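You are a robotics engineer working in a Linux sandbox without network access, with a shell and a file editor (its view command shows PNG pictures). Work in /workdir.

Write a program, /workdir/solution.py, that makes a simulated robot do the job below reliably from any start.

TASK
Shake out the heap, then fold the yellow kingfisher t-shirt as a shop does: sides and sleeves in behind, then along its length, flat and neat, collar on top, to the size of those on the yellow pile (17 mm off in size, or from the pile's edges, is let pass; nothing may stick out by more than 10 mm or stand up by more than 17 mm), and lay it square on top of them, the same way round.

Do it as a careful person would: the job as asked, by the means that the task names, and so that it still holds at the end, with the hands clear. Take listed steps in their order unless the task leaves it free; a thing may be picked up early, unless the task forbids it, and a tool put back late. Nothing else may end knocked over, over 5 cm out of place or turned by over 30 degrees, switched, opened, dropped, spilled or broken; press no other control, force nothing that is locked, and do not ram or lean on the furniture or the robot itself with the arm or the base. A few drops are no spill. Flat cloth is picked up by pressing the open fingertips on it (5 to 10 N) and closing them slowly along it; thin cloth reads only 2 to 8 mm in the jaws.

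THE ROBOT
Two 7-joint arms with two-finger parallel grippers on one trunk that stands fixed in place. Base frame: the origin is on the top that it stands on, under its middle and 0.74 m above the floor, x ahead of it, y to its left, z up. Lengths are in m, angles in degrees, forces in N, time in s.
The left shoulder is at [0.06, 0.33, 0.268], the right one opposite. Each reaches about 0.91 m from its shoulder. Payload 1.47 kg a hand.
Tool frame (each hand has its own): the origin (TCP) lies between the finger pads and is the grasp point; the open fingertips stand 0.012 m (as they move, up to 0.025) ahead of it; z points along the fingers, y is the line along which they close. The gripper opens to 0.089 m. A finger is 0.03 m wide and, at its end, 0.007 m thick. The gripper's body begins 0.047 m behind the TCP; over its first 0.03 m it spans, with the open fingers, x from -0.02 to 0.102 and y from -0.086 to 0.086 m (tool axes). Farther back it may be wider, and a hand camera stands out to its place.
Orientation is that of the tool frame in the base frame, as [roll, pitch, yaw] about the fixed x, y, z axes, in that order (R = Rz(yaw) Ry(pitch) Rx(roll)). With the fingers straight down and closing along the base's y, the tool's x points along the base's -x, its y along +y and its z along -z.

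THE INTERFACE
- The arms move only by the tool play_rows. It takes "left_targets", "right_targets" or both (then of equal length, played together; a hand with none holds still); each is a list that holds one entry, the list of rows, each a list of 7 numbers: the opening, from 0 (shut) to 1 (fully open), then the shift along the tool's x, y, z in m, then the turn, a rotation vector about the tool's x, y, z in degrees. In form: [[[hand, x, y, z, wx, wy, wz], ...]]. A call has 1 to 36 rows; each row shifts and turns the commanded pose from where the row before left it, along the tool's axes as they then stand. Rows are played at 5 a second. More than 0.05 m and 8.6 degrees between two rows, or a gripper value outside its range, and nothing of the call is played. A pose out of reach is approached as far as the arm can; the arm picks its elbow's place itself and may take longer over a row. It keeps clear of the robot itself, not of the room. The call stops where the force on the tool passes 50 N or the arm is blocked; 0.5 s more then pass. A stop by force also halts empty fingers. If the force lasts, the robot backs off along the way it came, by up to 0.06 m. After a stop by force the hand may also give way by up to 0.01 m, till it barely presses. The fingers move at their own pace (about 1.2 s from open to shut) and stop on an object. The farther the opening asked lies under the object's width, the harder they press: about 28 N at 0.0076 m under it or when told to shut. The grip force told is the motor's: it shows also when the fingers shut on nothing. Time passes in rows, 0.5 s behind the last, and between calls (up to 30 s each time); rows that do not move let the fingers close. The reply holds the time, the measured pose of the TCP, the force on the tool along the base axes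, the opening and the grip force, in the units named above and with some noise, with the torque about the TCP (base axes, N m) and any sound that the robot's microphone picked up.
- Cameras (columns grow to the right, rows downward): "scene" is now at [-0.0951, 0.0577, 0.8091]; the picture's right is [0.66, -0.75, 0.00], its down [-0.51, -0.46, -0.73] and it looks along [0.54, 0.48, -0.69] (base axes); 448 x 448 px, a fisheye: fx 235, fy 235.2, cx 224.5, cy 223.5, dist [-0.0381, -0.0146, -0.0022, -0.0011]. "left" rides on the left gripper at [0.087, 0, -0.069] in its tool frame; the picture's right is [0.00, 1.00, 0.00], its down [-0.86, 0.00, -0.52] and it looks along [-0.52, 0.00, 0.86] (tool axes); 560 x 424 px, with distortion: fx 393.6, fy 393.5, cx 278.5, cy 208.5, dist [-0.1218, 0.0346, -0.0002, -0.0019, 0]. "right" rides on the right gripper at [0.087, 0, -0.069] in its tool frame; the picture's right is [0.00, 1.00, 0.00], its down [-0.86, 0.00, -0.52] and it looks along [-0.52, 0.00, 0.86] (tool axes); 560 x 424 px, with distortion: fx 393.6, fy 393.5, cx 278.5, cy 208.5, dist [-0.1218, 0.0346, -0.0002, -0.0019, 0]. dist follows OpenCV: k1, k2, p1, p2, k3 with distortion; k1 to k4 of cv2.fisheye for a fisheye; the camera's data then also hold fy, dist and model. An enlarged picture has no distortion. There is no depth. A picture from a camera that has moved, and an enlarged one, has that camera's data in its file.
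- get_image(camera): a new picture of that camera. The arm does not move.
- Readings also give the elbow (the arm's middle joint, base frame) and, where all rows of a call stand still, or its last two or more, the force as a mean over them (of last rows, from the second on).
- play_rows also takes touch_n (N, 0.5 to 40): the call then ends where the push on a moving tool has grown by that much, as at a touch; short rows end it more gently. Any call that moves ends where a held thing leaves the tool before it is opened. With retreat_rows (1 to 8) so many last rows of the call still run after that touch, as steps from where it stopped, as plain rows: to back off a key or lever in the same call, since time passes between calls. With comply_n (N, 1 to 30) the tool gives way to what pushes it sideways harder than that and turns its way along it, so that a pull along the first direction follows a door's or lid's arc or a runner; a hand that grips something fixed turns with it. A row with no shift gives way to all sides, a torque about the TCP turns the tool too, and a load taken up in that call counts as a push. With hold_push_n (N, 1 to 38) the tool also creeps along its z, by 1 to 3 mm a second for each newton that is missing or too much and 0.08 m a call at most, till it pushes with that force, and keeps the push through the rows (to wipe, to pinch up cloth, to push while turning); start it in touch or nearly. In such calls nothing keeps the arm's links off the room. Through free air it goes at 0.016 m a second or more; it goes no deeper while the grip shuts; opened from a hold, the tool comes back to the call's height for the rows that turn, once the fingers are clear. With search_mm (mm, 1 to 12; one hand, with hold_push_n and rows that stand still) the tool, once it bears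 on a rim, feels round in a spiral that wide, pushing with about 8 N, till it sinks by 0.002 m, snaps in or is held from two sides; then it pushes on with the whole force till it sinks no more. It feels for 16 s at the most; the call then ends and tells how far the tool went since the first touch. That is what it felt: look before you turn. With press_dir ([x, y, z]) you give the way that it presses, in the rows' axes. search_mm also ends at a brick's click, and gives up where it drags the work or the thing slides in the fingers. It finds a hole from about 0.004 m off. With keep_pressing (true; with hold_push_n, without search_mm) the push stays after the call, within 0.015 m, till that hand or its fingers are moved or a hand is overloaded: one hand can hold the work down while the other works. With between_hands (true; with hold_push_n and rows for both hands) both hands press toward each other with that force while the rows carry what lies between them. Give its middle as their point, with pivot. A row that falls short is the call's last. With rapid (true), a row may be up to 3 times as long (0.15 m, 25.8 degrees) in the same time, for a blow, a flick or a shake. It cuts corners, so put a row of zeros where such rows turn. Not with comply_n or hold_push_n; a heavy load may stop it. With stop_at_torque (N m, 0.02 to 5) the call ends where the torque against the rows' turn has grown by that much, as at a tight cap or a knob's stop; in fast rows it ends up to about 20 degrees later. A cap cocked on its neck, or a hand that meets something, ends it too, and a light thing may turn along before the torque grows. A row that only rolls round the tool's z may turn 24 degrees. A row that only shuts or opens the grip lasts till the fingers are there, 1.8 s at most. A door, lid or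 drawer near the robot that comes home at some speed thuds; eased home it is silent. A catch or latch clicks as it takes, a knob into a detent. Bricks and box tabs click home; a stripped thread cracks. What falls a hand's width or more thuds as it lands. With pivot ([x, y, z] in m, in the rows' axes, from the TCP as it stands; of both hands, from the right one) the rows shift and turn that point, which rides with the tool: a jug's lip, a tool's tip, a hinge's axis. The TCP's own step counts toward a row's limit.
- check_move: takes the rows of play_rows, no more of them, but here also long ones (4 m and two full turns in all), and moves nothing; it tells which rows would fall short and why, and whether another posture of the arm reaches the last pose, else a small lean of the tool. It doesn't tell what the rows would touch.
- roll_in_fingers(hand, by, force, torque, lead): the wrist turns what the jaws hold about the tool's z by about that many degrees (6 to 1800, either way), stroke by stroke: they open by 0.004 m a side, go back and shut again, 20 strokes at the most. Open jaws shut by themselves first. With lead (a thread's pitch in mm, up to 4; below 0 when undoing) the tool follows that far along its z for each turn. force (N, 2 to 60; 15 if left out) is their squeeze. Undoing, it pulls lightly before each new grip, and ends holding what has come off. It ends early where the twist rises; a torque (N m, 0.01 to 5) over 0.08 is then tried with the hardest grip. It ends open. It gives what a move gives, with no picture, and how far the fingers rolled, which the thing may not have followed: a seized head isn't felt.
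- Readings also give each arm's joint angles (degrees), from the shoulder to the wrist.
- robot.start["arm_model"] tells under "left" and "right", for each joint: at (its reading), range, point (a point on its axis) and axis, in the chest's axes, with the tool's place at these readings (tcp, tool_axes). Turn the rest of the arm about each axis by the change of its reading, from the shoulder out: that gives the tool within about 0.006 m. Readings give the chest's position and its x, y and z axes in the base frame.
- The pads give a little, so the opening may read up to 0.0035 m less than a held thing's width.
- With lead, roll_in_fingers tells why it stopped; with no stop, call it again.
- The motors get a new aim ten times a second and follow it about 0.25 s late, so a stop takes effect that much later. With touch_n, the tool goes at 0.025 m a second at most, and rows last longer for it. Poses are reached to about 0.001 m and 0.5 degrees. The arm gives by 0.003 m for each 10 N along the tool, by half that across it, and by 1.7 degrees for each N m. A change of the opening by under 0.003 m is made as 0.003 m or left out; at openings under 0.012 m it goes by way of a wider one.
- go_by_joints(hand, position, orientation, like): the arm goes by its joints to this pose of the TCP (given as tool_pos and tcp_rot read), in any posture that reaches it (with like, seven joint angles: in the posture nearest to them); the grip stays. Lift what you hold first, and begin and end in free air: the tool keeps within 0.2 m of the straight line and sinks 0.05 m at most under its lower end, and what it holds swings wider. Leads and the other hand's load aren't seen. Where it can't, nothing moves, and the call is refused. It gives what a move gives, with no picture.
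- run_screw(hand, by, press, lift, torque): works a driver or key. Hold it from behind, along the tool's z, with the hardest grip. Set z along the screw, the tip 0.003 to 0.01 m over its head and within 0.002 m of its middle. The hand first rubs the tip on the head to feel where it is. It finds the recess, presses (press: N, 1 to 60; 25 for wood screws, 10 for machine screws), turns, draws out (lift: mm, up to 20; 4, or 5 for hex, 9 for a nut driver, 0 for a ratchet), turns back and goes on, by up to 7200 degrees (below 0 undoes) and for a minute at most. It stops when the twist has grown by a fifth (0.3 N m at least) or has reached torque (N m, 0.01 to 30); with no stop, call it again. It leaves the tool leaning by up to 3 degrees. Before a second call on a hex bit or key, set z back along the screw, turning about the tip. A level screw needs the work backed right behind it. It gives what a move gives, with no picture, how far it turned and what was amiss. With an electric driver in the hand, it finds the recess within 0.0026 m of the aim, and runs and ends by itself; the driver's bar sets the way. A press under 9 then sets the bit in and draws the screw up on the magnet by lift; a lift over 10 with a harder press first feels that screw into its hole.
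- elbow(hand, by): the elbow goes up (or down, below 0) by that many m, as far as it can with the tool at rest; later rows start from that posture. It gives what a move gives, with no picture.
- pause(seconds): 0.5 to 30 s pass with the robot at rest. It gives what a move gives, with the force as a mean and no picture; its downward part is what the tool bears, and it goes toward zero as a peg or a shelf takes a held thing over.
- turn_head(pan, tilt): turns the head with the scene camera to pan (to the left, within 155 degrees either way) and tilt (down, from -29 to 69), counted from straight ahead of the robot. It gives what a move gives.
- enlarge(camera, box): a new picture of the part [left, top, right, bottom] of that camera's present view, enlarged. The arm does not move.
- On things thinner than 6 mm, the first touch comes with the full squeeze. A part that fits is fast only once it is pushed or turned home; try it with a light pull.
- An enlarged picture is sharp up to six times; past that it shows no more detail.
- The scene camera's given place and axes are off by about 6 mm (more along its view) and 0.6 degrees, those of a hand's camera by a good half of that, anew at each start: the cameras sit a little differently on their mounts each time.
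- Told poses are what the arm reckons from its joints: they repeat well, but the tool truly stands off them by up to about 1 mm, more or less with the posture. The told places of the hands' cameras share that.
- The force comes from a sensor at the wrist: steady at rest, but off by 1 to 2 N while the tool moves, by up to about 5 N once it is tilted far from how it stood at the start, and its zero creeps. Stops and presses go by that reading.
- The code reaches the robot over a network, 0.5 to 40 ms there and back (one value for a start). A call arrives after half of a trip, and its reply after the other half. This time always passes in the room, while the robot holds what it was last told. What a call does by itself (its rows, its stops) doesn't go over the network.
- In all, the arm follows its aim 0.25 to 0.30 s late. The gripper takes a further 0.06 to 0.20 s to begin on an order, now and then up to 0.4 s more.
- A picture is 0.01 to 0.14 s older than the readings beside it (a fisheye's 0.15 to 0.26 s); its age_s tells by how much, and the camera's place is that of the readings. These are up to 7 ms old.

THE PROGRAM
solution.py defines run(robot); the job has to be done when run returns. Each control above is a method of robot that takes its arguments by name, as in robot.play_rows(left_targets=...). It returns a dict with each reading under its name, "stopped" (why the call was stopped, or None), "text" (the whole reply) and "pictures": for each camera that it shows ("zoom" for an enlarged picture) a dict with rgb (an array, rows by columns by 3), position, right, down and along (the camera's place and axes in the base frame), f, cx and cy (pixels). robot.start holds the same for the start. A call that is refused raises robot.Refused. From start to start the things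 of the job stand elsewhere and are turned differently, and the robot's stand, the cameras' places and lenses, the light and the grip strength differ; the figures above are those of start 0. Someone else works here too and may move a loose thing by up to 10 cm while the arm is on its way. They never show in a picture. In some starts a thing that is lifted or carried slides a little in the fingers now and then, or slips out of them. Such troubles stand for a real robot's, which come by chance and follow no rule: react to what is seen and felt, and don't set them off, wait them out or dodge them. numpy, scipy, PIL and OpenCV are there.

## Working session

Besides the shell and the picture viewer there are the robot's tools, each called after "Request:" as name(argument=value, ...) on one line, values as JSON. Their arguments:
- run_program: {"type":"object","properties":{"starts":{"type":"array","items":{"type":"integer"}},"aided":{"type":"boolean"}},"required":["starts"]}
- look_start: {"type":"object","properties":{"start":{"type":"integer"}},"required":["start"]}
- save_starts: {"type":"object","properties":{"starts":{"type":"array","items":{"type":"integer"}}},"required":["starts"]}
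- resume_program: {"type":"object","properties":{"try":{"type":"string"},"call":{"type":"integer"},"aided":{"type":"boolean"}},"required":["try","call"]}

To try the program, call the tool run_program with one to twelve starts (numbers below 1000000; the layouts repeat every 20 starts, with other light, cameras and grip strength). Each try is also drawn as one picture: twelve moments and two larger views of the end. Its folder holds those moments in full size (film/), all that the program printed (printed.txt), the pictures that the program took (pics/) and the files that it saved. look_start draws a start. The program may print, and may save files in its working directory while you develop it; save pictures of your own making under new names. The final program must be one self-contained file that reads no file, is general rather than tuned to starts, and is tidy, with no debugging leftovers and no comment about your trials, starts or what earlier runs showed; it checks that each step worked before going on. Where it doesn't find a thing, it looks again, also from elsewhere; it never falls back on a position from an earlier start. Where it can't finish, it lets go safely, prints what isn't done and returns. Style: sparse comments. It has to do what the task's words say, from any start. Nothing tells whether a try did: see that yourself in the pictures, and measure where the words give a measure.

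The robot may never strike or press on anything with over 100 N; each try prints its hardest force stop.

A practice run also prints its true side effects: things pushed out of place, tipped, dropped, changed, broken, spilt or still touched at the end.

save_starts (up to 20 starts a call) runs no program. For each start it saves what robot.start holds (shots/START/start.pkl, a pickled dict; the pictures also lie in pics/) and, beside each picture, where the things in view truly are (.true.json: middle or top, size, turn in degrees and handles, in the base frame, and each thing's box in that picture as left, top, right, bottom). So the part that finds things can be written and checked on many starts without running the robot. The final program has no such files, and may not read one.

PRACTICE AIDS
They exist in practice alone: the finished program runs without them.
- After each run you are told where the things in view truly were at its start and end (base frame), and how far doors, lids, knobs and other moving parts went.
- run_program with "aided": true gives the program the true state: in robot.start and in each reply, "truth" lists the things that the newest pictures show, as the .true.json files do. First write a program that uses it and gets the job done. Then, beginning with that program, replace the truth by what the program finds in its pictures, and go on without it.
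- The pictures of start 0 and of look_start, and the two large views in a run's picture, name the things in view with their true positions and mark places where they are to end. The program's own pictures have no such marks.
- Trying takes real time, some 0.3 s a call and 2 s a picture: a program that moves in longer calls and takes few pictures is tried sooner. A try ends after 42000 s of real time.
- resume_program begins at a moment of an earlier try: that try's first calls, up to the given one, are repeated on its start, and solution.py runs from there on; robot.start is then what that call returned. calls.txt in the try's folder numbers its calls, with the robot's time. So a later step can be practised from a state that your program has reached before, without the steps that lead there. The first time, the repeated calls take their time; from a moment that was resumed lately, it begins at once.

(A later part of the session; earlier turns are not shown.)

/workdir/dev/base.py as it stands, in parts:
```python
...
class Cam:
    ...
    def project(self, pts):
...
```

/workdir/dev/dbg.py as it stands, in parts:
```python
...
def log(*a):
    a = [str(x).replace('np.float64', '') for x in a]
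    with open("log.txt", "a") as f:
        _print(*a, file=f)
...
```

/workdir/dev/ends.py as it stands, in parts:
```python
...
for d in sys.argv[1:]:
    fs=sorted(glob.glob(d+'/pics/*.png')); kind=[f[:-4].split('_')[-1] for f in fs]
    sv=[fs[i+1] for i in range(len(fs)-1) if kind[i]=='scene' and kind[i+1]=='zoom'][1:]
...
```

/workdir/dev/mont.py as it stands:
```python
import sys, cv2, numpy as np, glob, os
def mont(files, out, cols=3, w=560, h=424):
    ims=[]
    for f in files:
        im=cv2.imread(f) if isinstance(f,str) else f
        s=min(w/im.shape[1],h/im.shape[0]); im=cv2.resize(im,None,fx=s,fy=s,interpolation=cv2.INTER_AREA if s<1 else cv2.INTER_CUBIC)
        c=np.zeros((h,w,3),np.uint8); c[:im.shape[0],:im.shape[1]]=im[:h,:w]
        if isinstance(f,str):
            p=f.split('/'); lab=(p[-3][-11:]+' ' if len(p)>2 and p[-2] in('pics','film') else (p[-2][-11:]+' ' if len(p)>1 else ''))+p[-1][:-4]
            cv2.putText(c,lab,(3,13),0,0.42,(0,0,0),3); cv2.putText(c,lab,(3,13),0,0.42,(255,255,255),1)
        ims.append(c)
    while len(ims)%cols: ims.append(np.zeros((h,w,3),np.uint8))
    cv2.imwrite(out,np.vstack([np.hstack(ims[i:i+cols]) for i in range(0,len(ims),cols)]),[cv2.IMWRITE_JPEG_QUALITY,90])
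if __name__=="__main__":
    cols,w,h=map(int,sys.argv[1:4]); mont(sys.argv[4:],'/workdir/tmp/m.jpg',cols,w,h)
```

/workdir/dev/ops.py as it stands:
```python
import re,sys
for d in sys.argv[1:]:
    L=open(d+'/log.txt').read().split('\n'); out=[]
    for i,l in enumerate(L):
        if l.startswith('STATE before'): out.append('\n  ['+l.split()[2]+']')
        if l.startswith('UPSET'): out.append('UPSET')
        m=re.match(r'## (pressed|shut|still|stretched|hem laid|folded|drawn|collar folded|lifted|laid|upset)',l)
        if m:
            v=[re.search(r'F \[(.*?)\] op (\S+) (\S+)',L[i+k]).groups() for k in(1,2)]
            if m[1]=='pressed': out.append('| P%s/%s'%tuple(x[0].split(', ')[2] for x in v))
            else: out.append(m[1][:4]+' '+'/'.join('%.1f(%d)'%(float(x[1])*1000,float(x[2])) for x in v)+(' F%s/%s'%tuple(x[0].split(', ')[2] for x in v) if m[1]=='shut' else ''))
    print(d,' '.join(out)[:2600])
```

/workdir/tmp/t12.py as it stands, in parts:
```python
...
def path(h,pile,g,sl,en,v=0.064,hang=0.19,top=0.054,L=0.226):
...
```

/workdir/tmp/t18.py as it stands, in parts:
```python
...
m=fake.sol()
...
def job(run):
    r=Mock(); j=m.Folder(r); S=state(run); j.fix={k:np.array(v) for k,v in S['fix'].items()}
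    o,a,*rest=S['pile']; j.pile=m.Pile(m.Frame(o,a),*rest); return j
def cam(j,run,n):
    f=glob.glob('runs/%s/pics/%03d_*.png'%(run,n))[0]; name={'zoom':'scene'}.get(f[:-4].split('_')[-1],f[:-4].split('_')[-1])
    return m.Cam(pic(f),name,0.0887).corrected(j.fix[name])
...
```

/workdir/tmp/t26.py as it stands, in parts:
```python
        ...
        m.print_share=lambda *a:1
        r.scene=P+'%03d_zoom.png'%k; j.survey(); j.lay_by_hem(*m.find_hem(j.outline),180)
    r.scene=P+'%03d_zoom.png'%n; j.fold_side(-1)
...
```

View /workdir/tmp/m.jpg

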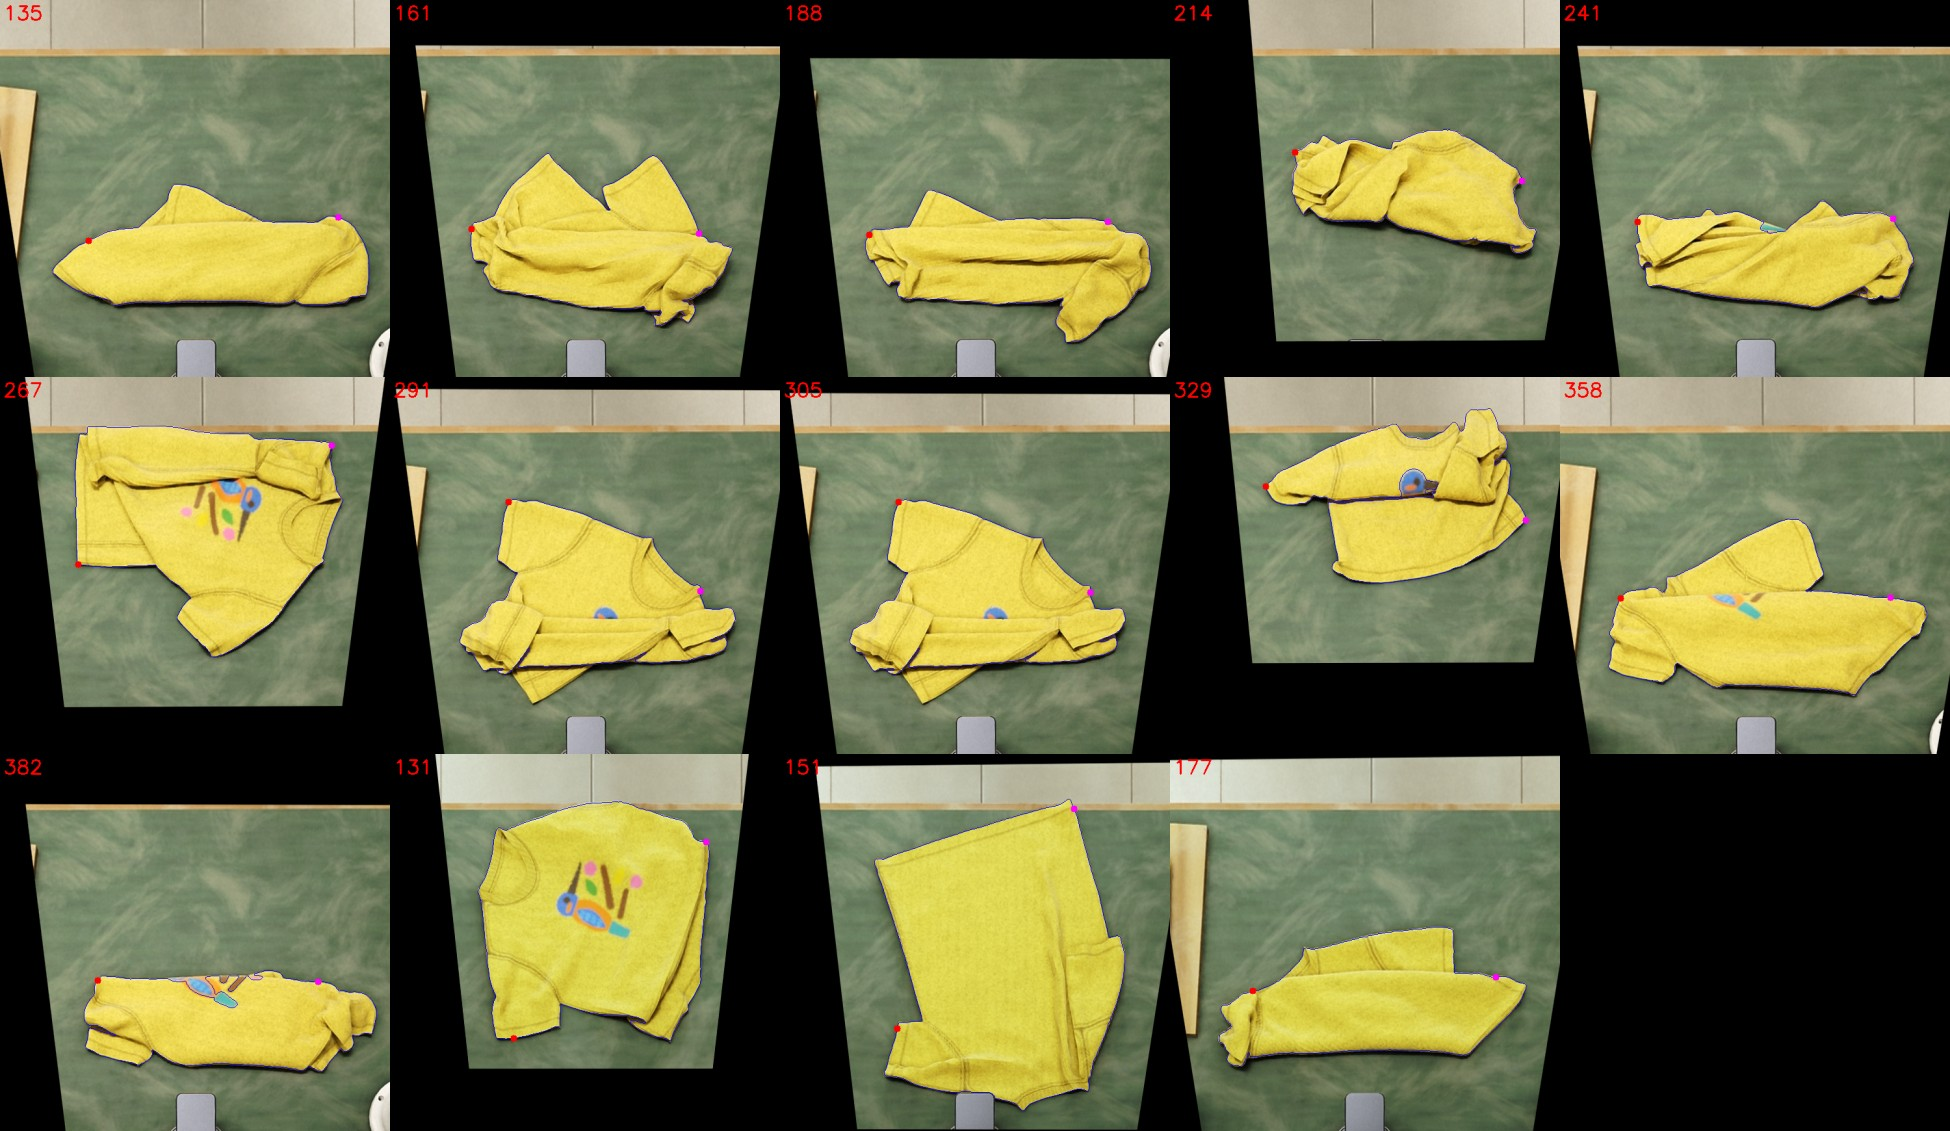

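```bash
cd /workdir && for s in 112 210 205; do echo == $s; grep -E -A3 "## (drawn|collar folded)" runs/039_start$s/log.txt | cut -c1-200; grep -E "^hem now|^before crease|^package|^strip" runs/039_start$s/log.txt | cut -c1-100; done; grep -B12 -A22 "SHORT 0.036" runs/039_start210/log.txt | cut -c1-260; grep -B6 "SHORT 0.012" runs/039_start210/log.txt | cut -c1-200; python3 dev/ops.py runs/039_start{112,210,205}
```

```text
== 112
## drawn t=475.3 real=6329 
    l [0.6598, 0.0013, 0.0645] [265.0, -0.0, 0.0] F [-0.6, -0.3, 0.5] op 0.0027 11.9 elb 0.3249 
    r [0.6311, -0.135, 0.064] [85.0, 0.0, -0.0] F [0.0, 0.6, -0.4] op 0.0024 10.0 elb 0.2892 
    T [[0.269, -0.017, 0.01], [0.266, 0.032, 0.016], [0.572, -0.101, 0.013], [0.585, -0.012, 0.014]] neck [0.652, -0.063, 0.049] open 0.5 top 0.057
--
## collar folded t=479.8 real=6381 
    l [0.2445, 0.0636, 0.042] [261.0, 20.0, -4.0] F [0.6, 0.1, 0.8] op 0.0027 11.9 elb -0.0069 
    r [0.2271, -0.0705, 0.0447] [80.0, 19.0, -3.0] F [0.6, 0.8, 0.0] op 0.0024 9.3 elb -0.0599 
    T [[0.228, -0.023, 0.003], [0.228, 0.036, 0.014], [0.377, -0.035, 0.01], [0.321, 0.028, 0.024]] neck [0.246, 0.0, 0.031] open 0.27 top 0.049
strip [ 0.0958 -0.0138] -5.2 0.1853 0.4435 [(0.02, (0.0864), (-0.0872)), (0.1, (0.0912), (-0.0915)),
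hem now [ 0.24575248 -0.00105078] -9.481557434712014 0.0029276017669313684
before crease [0.2081122  0.00871392] -9.203650812448338 0.22319412499880842
package [ 0.3177 -0.0099] -8.4 0.1889 0.225
== 210
## drawn t=274.6 real=3400 
    l [0.6584, -0.0369, 0.0656] [262.0, -0.0, 0.0] F [-0.4, -0.6, -0.3] op 0.0027 6.6 elb 0.3242 
    r [0.6413, -0.165, 0.0644] [82.0, -0.0, 0.0] F [-0.3, 0.8, 0.4] op 0.0027 5.6 elb 0.2901 
    T [[0.265, -0.045, 0.014], [0.272, 0.001, 0.008], [0.549, -0.063, 0.02], [0.592, -0.046, 0.017]] neck [0.65, -0.105, 0.043] open 0.5 top 0.055
--
## collar folded t=279.4 real=3545 
    l [0.2462, 0.0407, 0.0417] [258.0, 20.0, -4.0] F [-0.1, 0.1, 0.8] op 0.0032 7.3 elb -0.002 
    r [0.2079, -0.0815, 0.0432] [78.0, 19.0, -4.0] F [0.3, 0.3, 0.9] op 0.0027 6.0 elb -0.057 
    T [[0.227, -0.053, 0.006], [0.245, 0.017, 0.007], [0.357, -0.027, 0.018], [0.322, 0.007, 0.016]] neck [0.234, -0.027, 0.023] open 0.27 top 0.044
strip [ 0.0897 -0.0165] -8.5 0.1881 0.4413 [(0.02, (0.0901), (-0.0853)), (0.1, (0.0958), (-0.0918)),
hem now [ 0.24754606 -0.0233526 ] -12.24147731857658 -0.005225073598924571
before crease [ 0.22196683 -0.01496679] -13.304406774782983 0.21650080541050182
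package [ 0.3269 -0.04  ] -12.0 0.1959 0.2174
== 205
## drawn t=257.7 real=3560 
    l [0.6567, 0.0638, 0.0643] [271.0, -0.0, -0.0] F [-0.9, -0.2, -0.2] op 0.0033 2.7 elb 0.317 
    r [0.6554, -0.0687, 0.0641] [91.0, -0.0, 0.0] F [-0.1, 0.6, -0.1] op 0.0022 6.7 elb 0.3159 
    T [[0.254, -0.018, 0.026], [0.272, 0.03, 0.007], [0.563, 0.037, 0.018], [0.59, -0.053, 0.021]] neck [0.658, -0.002, 0.047] open 0.49 top 0.051
--
## collar folded t=261.4 real=3695 
    l [0.2257, 0.0625, 0.0415] [270.0, 20.0, 0.0] F [-0.5, -0.5, 0.0] op 0.0019 28.6 elb -0.0392 
    r [0.2245, -0.0666, 0.0437] [89.0, 20.0, -0.0] F [0.2, 0.1, 0.0] op 0.0022 6.3 elb -0.041 
    T [[0.23, -0.017, 0.013], [0.252, 0.034, 0.006], [0.36, 0.039, 0.017], [0.352, -0.052, 0.019]] neck [0.23, -0.001, 0.028] open 0.24 top 0.046
strip [ 0.0936 -0.0136] 1.2 0.1765 0.4426 [(0.02, (0.0872), (-0.0824)), (0.1, (0.0881), (-0.0884)), 
hem now [ 0.24468602 -0.00162615] -0.43621048537660145 0.00014560430020530235
before crease [0.22414753 0.00147925] -2.760176415526685 0.21406240013595482
package [ 0.3321 -0.0039] -2.6 0.1783 0.2185
    r [0.4001, -0.4702, 0.3006] [180.0, -0.0, 0.0] F [-0.2, 0.2, -0.3] op 0.0145 0.1 elb 0.0061 
    T [[0.077, -0.176, 0.012], [0.126, 0.125, 0.015], [0.421, 0.106, 0.002], [0.39, -0.302, 0.012]] neck [0.515, -0.082, 0.002] open 0.97 top 0.024
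side -1 [ 0.0909 -0.0183] -9.1 0.323 0.4414 line [ 0.1062 -0.112 ] [ 0.442  -0.1658]
clearance 0.5499210180435086
past base 24.522986575569394
   cuff [ 0.3364 -0.2405] hem [ 0.0247 -0.1423]
   rooms [0.027 0.04  0.057] links 0.117
   rooms [0.033 0.04  0.052] links 0.107
   rooms [0.033 0.04  0.052] links 0.109
   rooms [0.033 0.039 0.052] links 0.11
   rooms [0.027 0.03  0.026] links 0.07
stage room 0.026 {'left': ([0.0, 23.0, 75.0, 121.0, -27.0, 56.0, 106.0], (0.0)), 'right': ([5.0, -24.0, 0.0, 154.0, -0.0, 50.0, 44.0], (0.0))}
SHORT 0.036 ['left hand out of reach, approached as far as the arm can: row 4 (row 4: the arm would meet the other arm; short by 0.018 m and 0.0 degrees)']
STOPPED clock: 173.8
left_tool_pos: [0.111, -0.1723, 0.0926]
left_tcp_rot: [-177.2, 0.0, 15.4]
left_ft_force: [-0.1, 0.4, 0.3]
left_wrist_torque: [-0.06, -0.03, 0.01]
left_opening: 0.03
left_grasp_force: 0.1
left_joint angles: [30.7, 33.1, 59.0, 114.5, -34.0, 55.2, 123.0]
left_elbow: [0.1939, 0.1978, 0.4991]
left hand out of reach, approached as far as the arm can: row 4 (row 4: the arm would meet the other arm; short by 0.018 m and 0.0 degrees)
right_tool_pos: [0.3748, -0.3011, 0.0849]
right_tcp_rot: [-177.0, 0.1, -39.2]
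right_ft_force: [0.0, 0.7, 0.4]
right_wrist_torque: [-0.11, 0.0, 0.0]
right_opening: 0.0305
right_grasp_force: 0.0
right_joint angles: [5.4, -15.7, -1.2, 160.5, 3.6, 33.2, 40.5]
right_elbow: [0.0319, -0.3339, 0.564]
left joints allow a turn about the tool's z of: [20.0, -60.0]
right joints allow a turn about the tool's z of: [0.0, -260.0]
chest position: [0.0002, 0.0002, 0.268]
chest axes: [[1.0, 0.0, 0.0], [0.0, 1.0, 0.0], [0.0, 0.0, 1.0]]
    T [[0.341, 0.119, 0.003], [0.356, -0.184, 0.013], [0.458, -0.255, 0.001], [0.45, 0.202, 0.006]] neck [0.496, -0.038, 0.014] open 0.44 top 0.049
print share 0.0
## hem laid t=104.6 real=1186 
    l [0.4987, 0.1282, 0.0423] [0.0, 0.0, 0.0] F [0.0, 0.0, 0.3] op 0.0025 26.4 elb 0.2029 
    r [0.2039, 0.13, 0.0395] [180.0, -0.0, -0.0] F [0.6, -0.1, 0.3] op 0.0025 29.0 elb -0.0061 
    T [[0.507, 0.128, 0.017], [0.199, 0.131, 0.026], [0.184, -0.19, 0.009], [0.533, -0.131, 0.001]] neck [0.337, -0.151, 0.002] open 0.72 top 0.04
SHORT 0.012 []
runs/039_start112 
  [spread] | P2.4/3.7 shut 2.7(7)/2.4(9) F8.1/9.1 stre 2.7(8)/2.7(9) | P6.0/4.5 shut 2.7(19)/2.4(28) F8.2/13.9 hem  2.4(19)/2.4(28) | P6.4/2.0 stil 2.4(27)/4.0(9) stil 2.4(28)/4.0(8) shut 2.4(27)/4.0(9) F4.1/3.6 hem  2.0(26)/3.6(8) | P1.8/3.9 shut 1.6(27)/2.7(10) F10.0/8.6 hem  1.6(28)/2.7(10) | P2.6/2.3 shut 2.7(27)/2.0(28) F4.2/5.6 hem  2.7(27)/1.6(27) | P10.3/2.5 shut 3.2(28)/2.7(11) F8.0/6.8 stre 3.2(27)/2.7(12) | P4.8/3.3 shut 2.7(21)/2.4(10) F6.3/2.4 stre 2.4(21)/2.4(11) | P2.8/2.3 shut 2.0(16)/2.7(28) F11.6/10.1 hem  2.0(16)/2.7(27) | P3.5/2.3 shut 2.4(6)/2.4(26) F9.1/7.4 hem  2.0(7)/2.0(26) 
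  [sleeves] 
  [right] | P5.4/6.1 shut 2.7(27)/2.4(27) F7.8/7.9 fold 2.7(26)/2.4(27) 
  [left] | P4.4/4.1 shut 2.0(27)/2.4(28) F9.7/7.8 fold 2.0(27)/2.4(27) 
  [up] | P2.8/3.0 shut 2.7(12)/2.4(10) F8.2/8.5 draw 2.7(11)/2.4(10) coll 2.7(11)/2.4(9) 
  [stack] | P1.3/1.5 shut 4.8(28)/3.6(27) F12.5/10.4 lift 4.4(27)/3.2(27) laid 4.0(27)/3.2(28) 
  [smooth]
runs/039_start210 
  [spread] | P4.0/5.6 shut 2.5(4)/2.5(11) F8.0/10.5 stre 2.7(6)/2.5(12) | P2.4/3.9 shut 2.5(27)/2.5(27) F11.4/10.0 hem  2.5(26)/2.5(29) | P7.4/2.7 shut 2.0(28)/3.2(27) F6.5/6.1 hem  2.0(28)/2.7(26) 
  [sleeves] 
  [right] UPSET upse 30.0(0)/30.5(0) 
  [right] | P3.4/6.3 shut 2.5(27)/2.5(27) F7.2/9.2 fold 2.5(27)/2.5(28) 
  [left] | P4.9/4.9 shut 3.2(10)/2.5(28) F9.4/9.5 fold 3.2(9)/2.0(27) 
  [up] | P3.2/4.5 shut 3.5(7)/3.2(6) F9.1/8.9 draw 2.7(6)/2.7(5) coll 3.2(7)/2.7(6) 
  [stack] | P6.9/5.8 shut 6.5(16)/5.3(17) F17.6/24.8 lift 4.7(27)/4.0(27) laid 4.5(28)/3.5(27) 
  [smooth]
runs/039_start205 
  [spread] | P6.4/5.2 shut 3.3(7)/2.2(9) F8.8/8.0 stre 3.3(7)/3.0(8) | P2.1/3.6 shut 2.2(27)/3.0(10) F8.9/7.9 hem  2.2(28)/3.0(9) | P3.3/2.1 shut 2.2(27)/3.0(27) F22.8/6.7 hem  1.9(27)/2.2(27) 
  [sleeves] 
  [right] | P3.6/6.5 shut 1.9(27)/3.3(28) F7.4/11.3 fold 1.9(28)/3.0(28) 
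  [left] | P6.6/5.9 stil 3.7(5)/5.9(5) stil 3.7(6)/5.9(5) shut 3.7(5)/5.9(5) F6.6/4.4 fold 3.3(3)/3.0(28) 
  [up] | P4.6/4.0 shut 3.3(3)/3.0(6) F9.3/8.6 draw 3.3(2)/2.2(6) coll 1.9(28)/2.2(6) 
  [stack] | P3.9/2.6 stil 4.1(8)/5.2(19) stil 4.1(8)/5.2(19) shut 4.1(8)/5.2(18) F9.2/23.5 lift 3.7(6)/4.1(28) laid 3.3(6)/4.1(28) 
  [smooth]
```

```bash
cd /workdir && python3 dev/mont.py 3 640 485 runs/039_start210/pics/021_left.png runs/039_start210/pics/205_left.png runs/039_start210/pics/261_left.png runs/039_start205/pics/195_left.png runs/039_start205/pics/251_left.png runs/039_start112/pics/380_left.png
```

```text
(no output)
```

View /workdir/tmp/m.jpg

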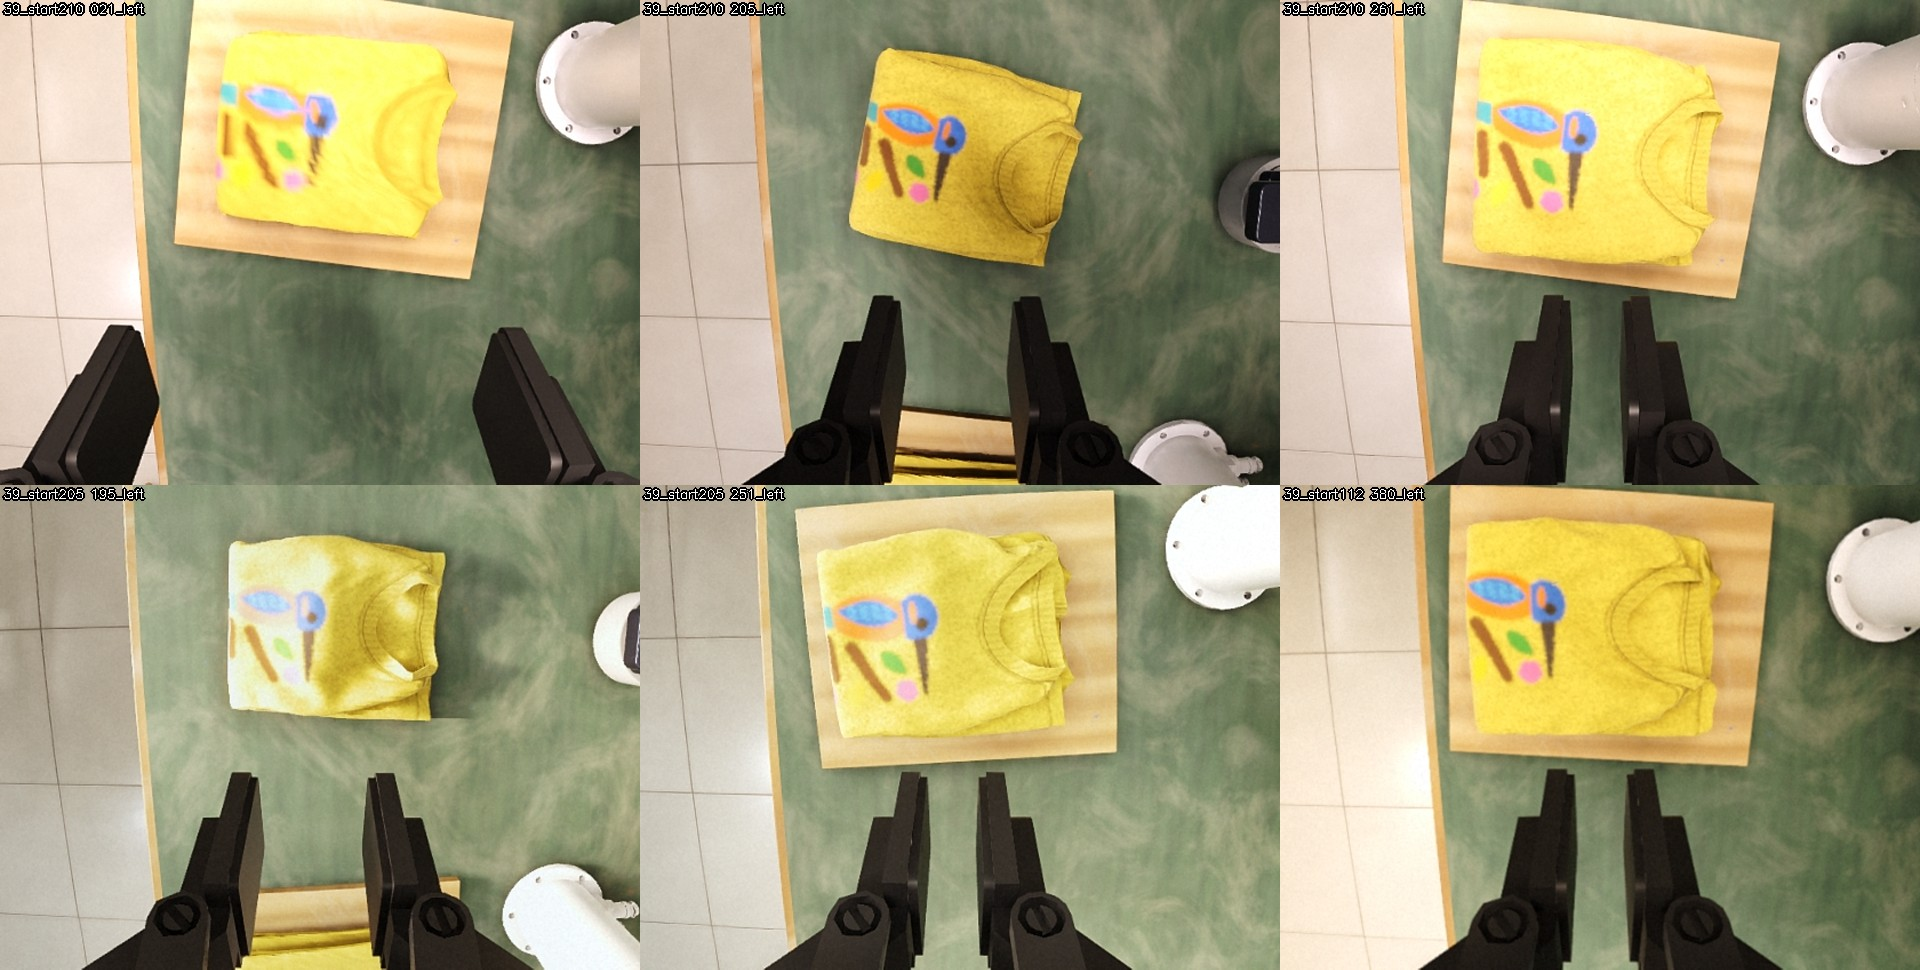

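```bash
cd /workdir && cat > tmp/t32.py <<'E'
import sys,re; sys.path.insert(0,'/workdir/tmp')
from t18 import *
ims=[]
for d in sorted(glob.glob('runs/03[1-9]_start*')):
    run=d[5:]
    L=open(d+'/log.txt').read()
    s=re.search(r'cuff print share (\S+)',L); st=re.search(r'stretched (\S+)',L)
    if not s or run[:3] in('036','037'): continue
    fs=sorted(glob.glob(d+'/pics/*.png')); k=[i for i,f in enumerate(fs) if f.endswith('zoom.png') and int(f.split('/')[-1][:3])>40][0]
    j=job(run); c=cam(j,run,int(fs[k].split('/')[-1][:3])); im=c.rgb[:,:,::-1].copy()
    sheet=np.array([(0.42,-0.025+v,z) for v in (-0.1,0.1) for z in (0.3,0.44)])
    cv2.polylines(im,[cv2.convexHull(c.project(sheet).round().astype(np.int32))],True,(0,0,255),2)
    im=cv2.resize(im,(300,300)); n=int(run.split('start')[1])%20
    cv2.putText(im,'%s %s %.4f %s'%(run.replace('_start','/'),'A' if n in (0,2,3,6,8,11,14,16,19) else 'B',float(s.group(1)),st.group(1)),(2,16),0,0.55,(255,255,255),2); ims.append(im)
mont.mont(ims,'tmp/m.jpg',6,300,300)
E
python3 tmp/t32.py; ls runs/039_start210/film | head -20
```

```text
00_0s.png
01_23s.png
02_52s.png
03_79s.png
04_105s.png
05_130s.png
06_167s.png
07_194s.png
08_249s.png
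09_293s.png
10_382s.png
11_446s.png
```

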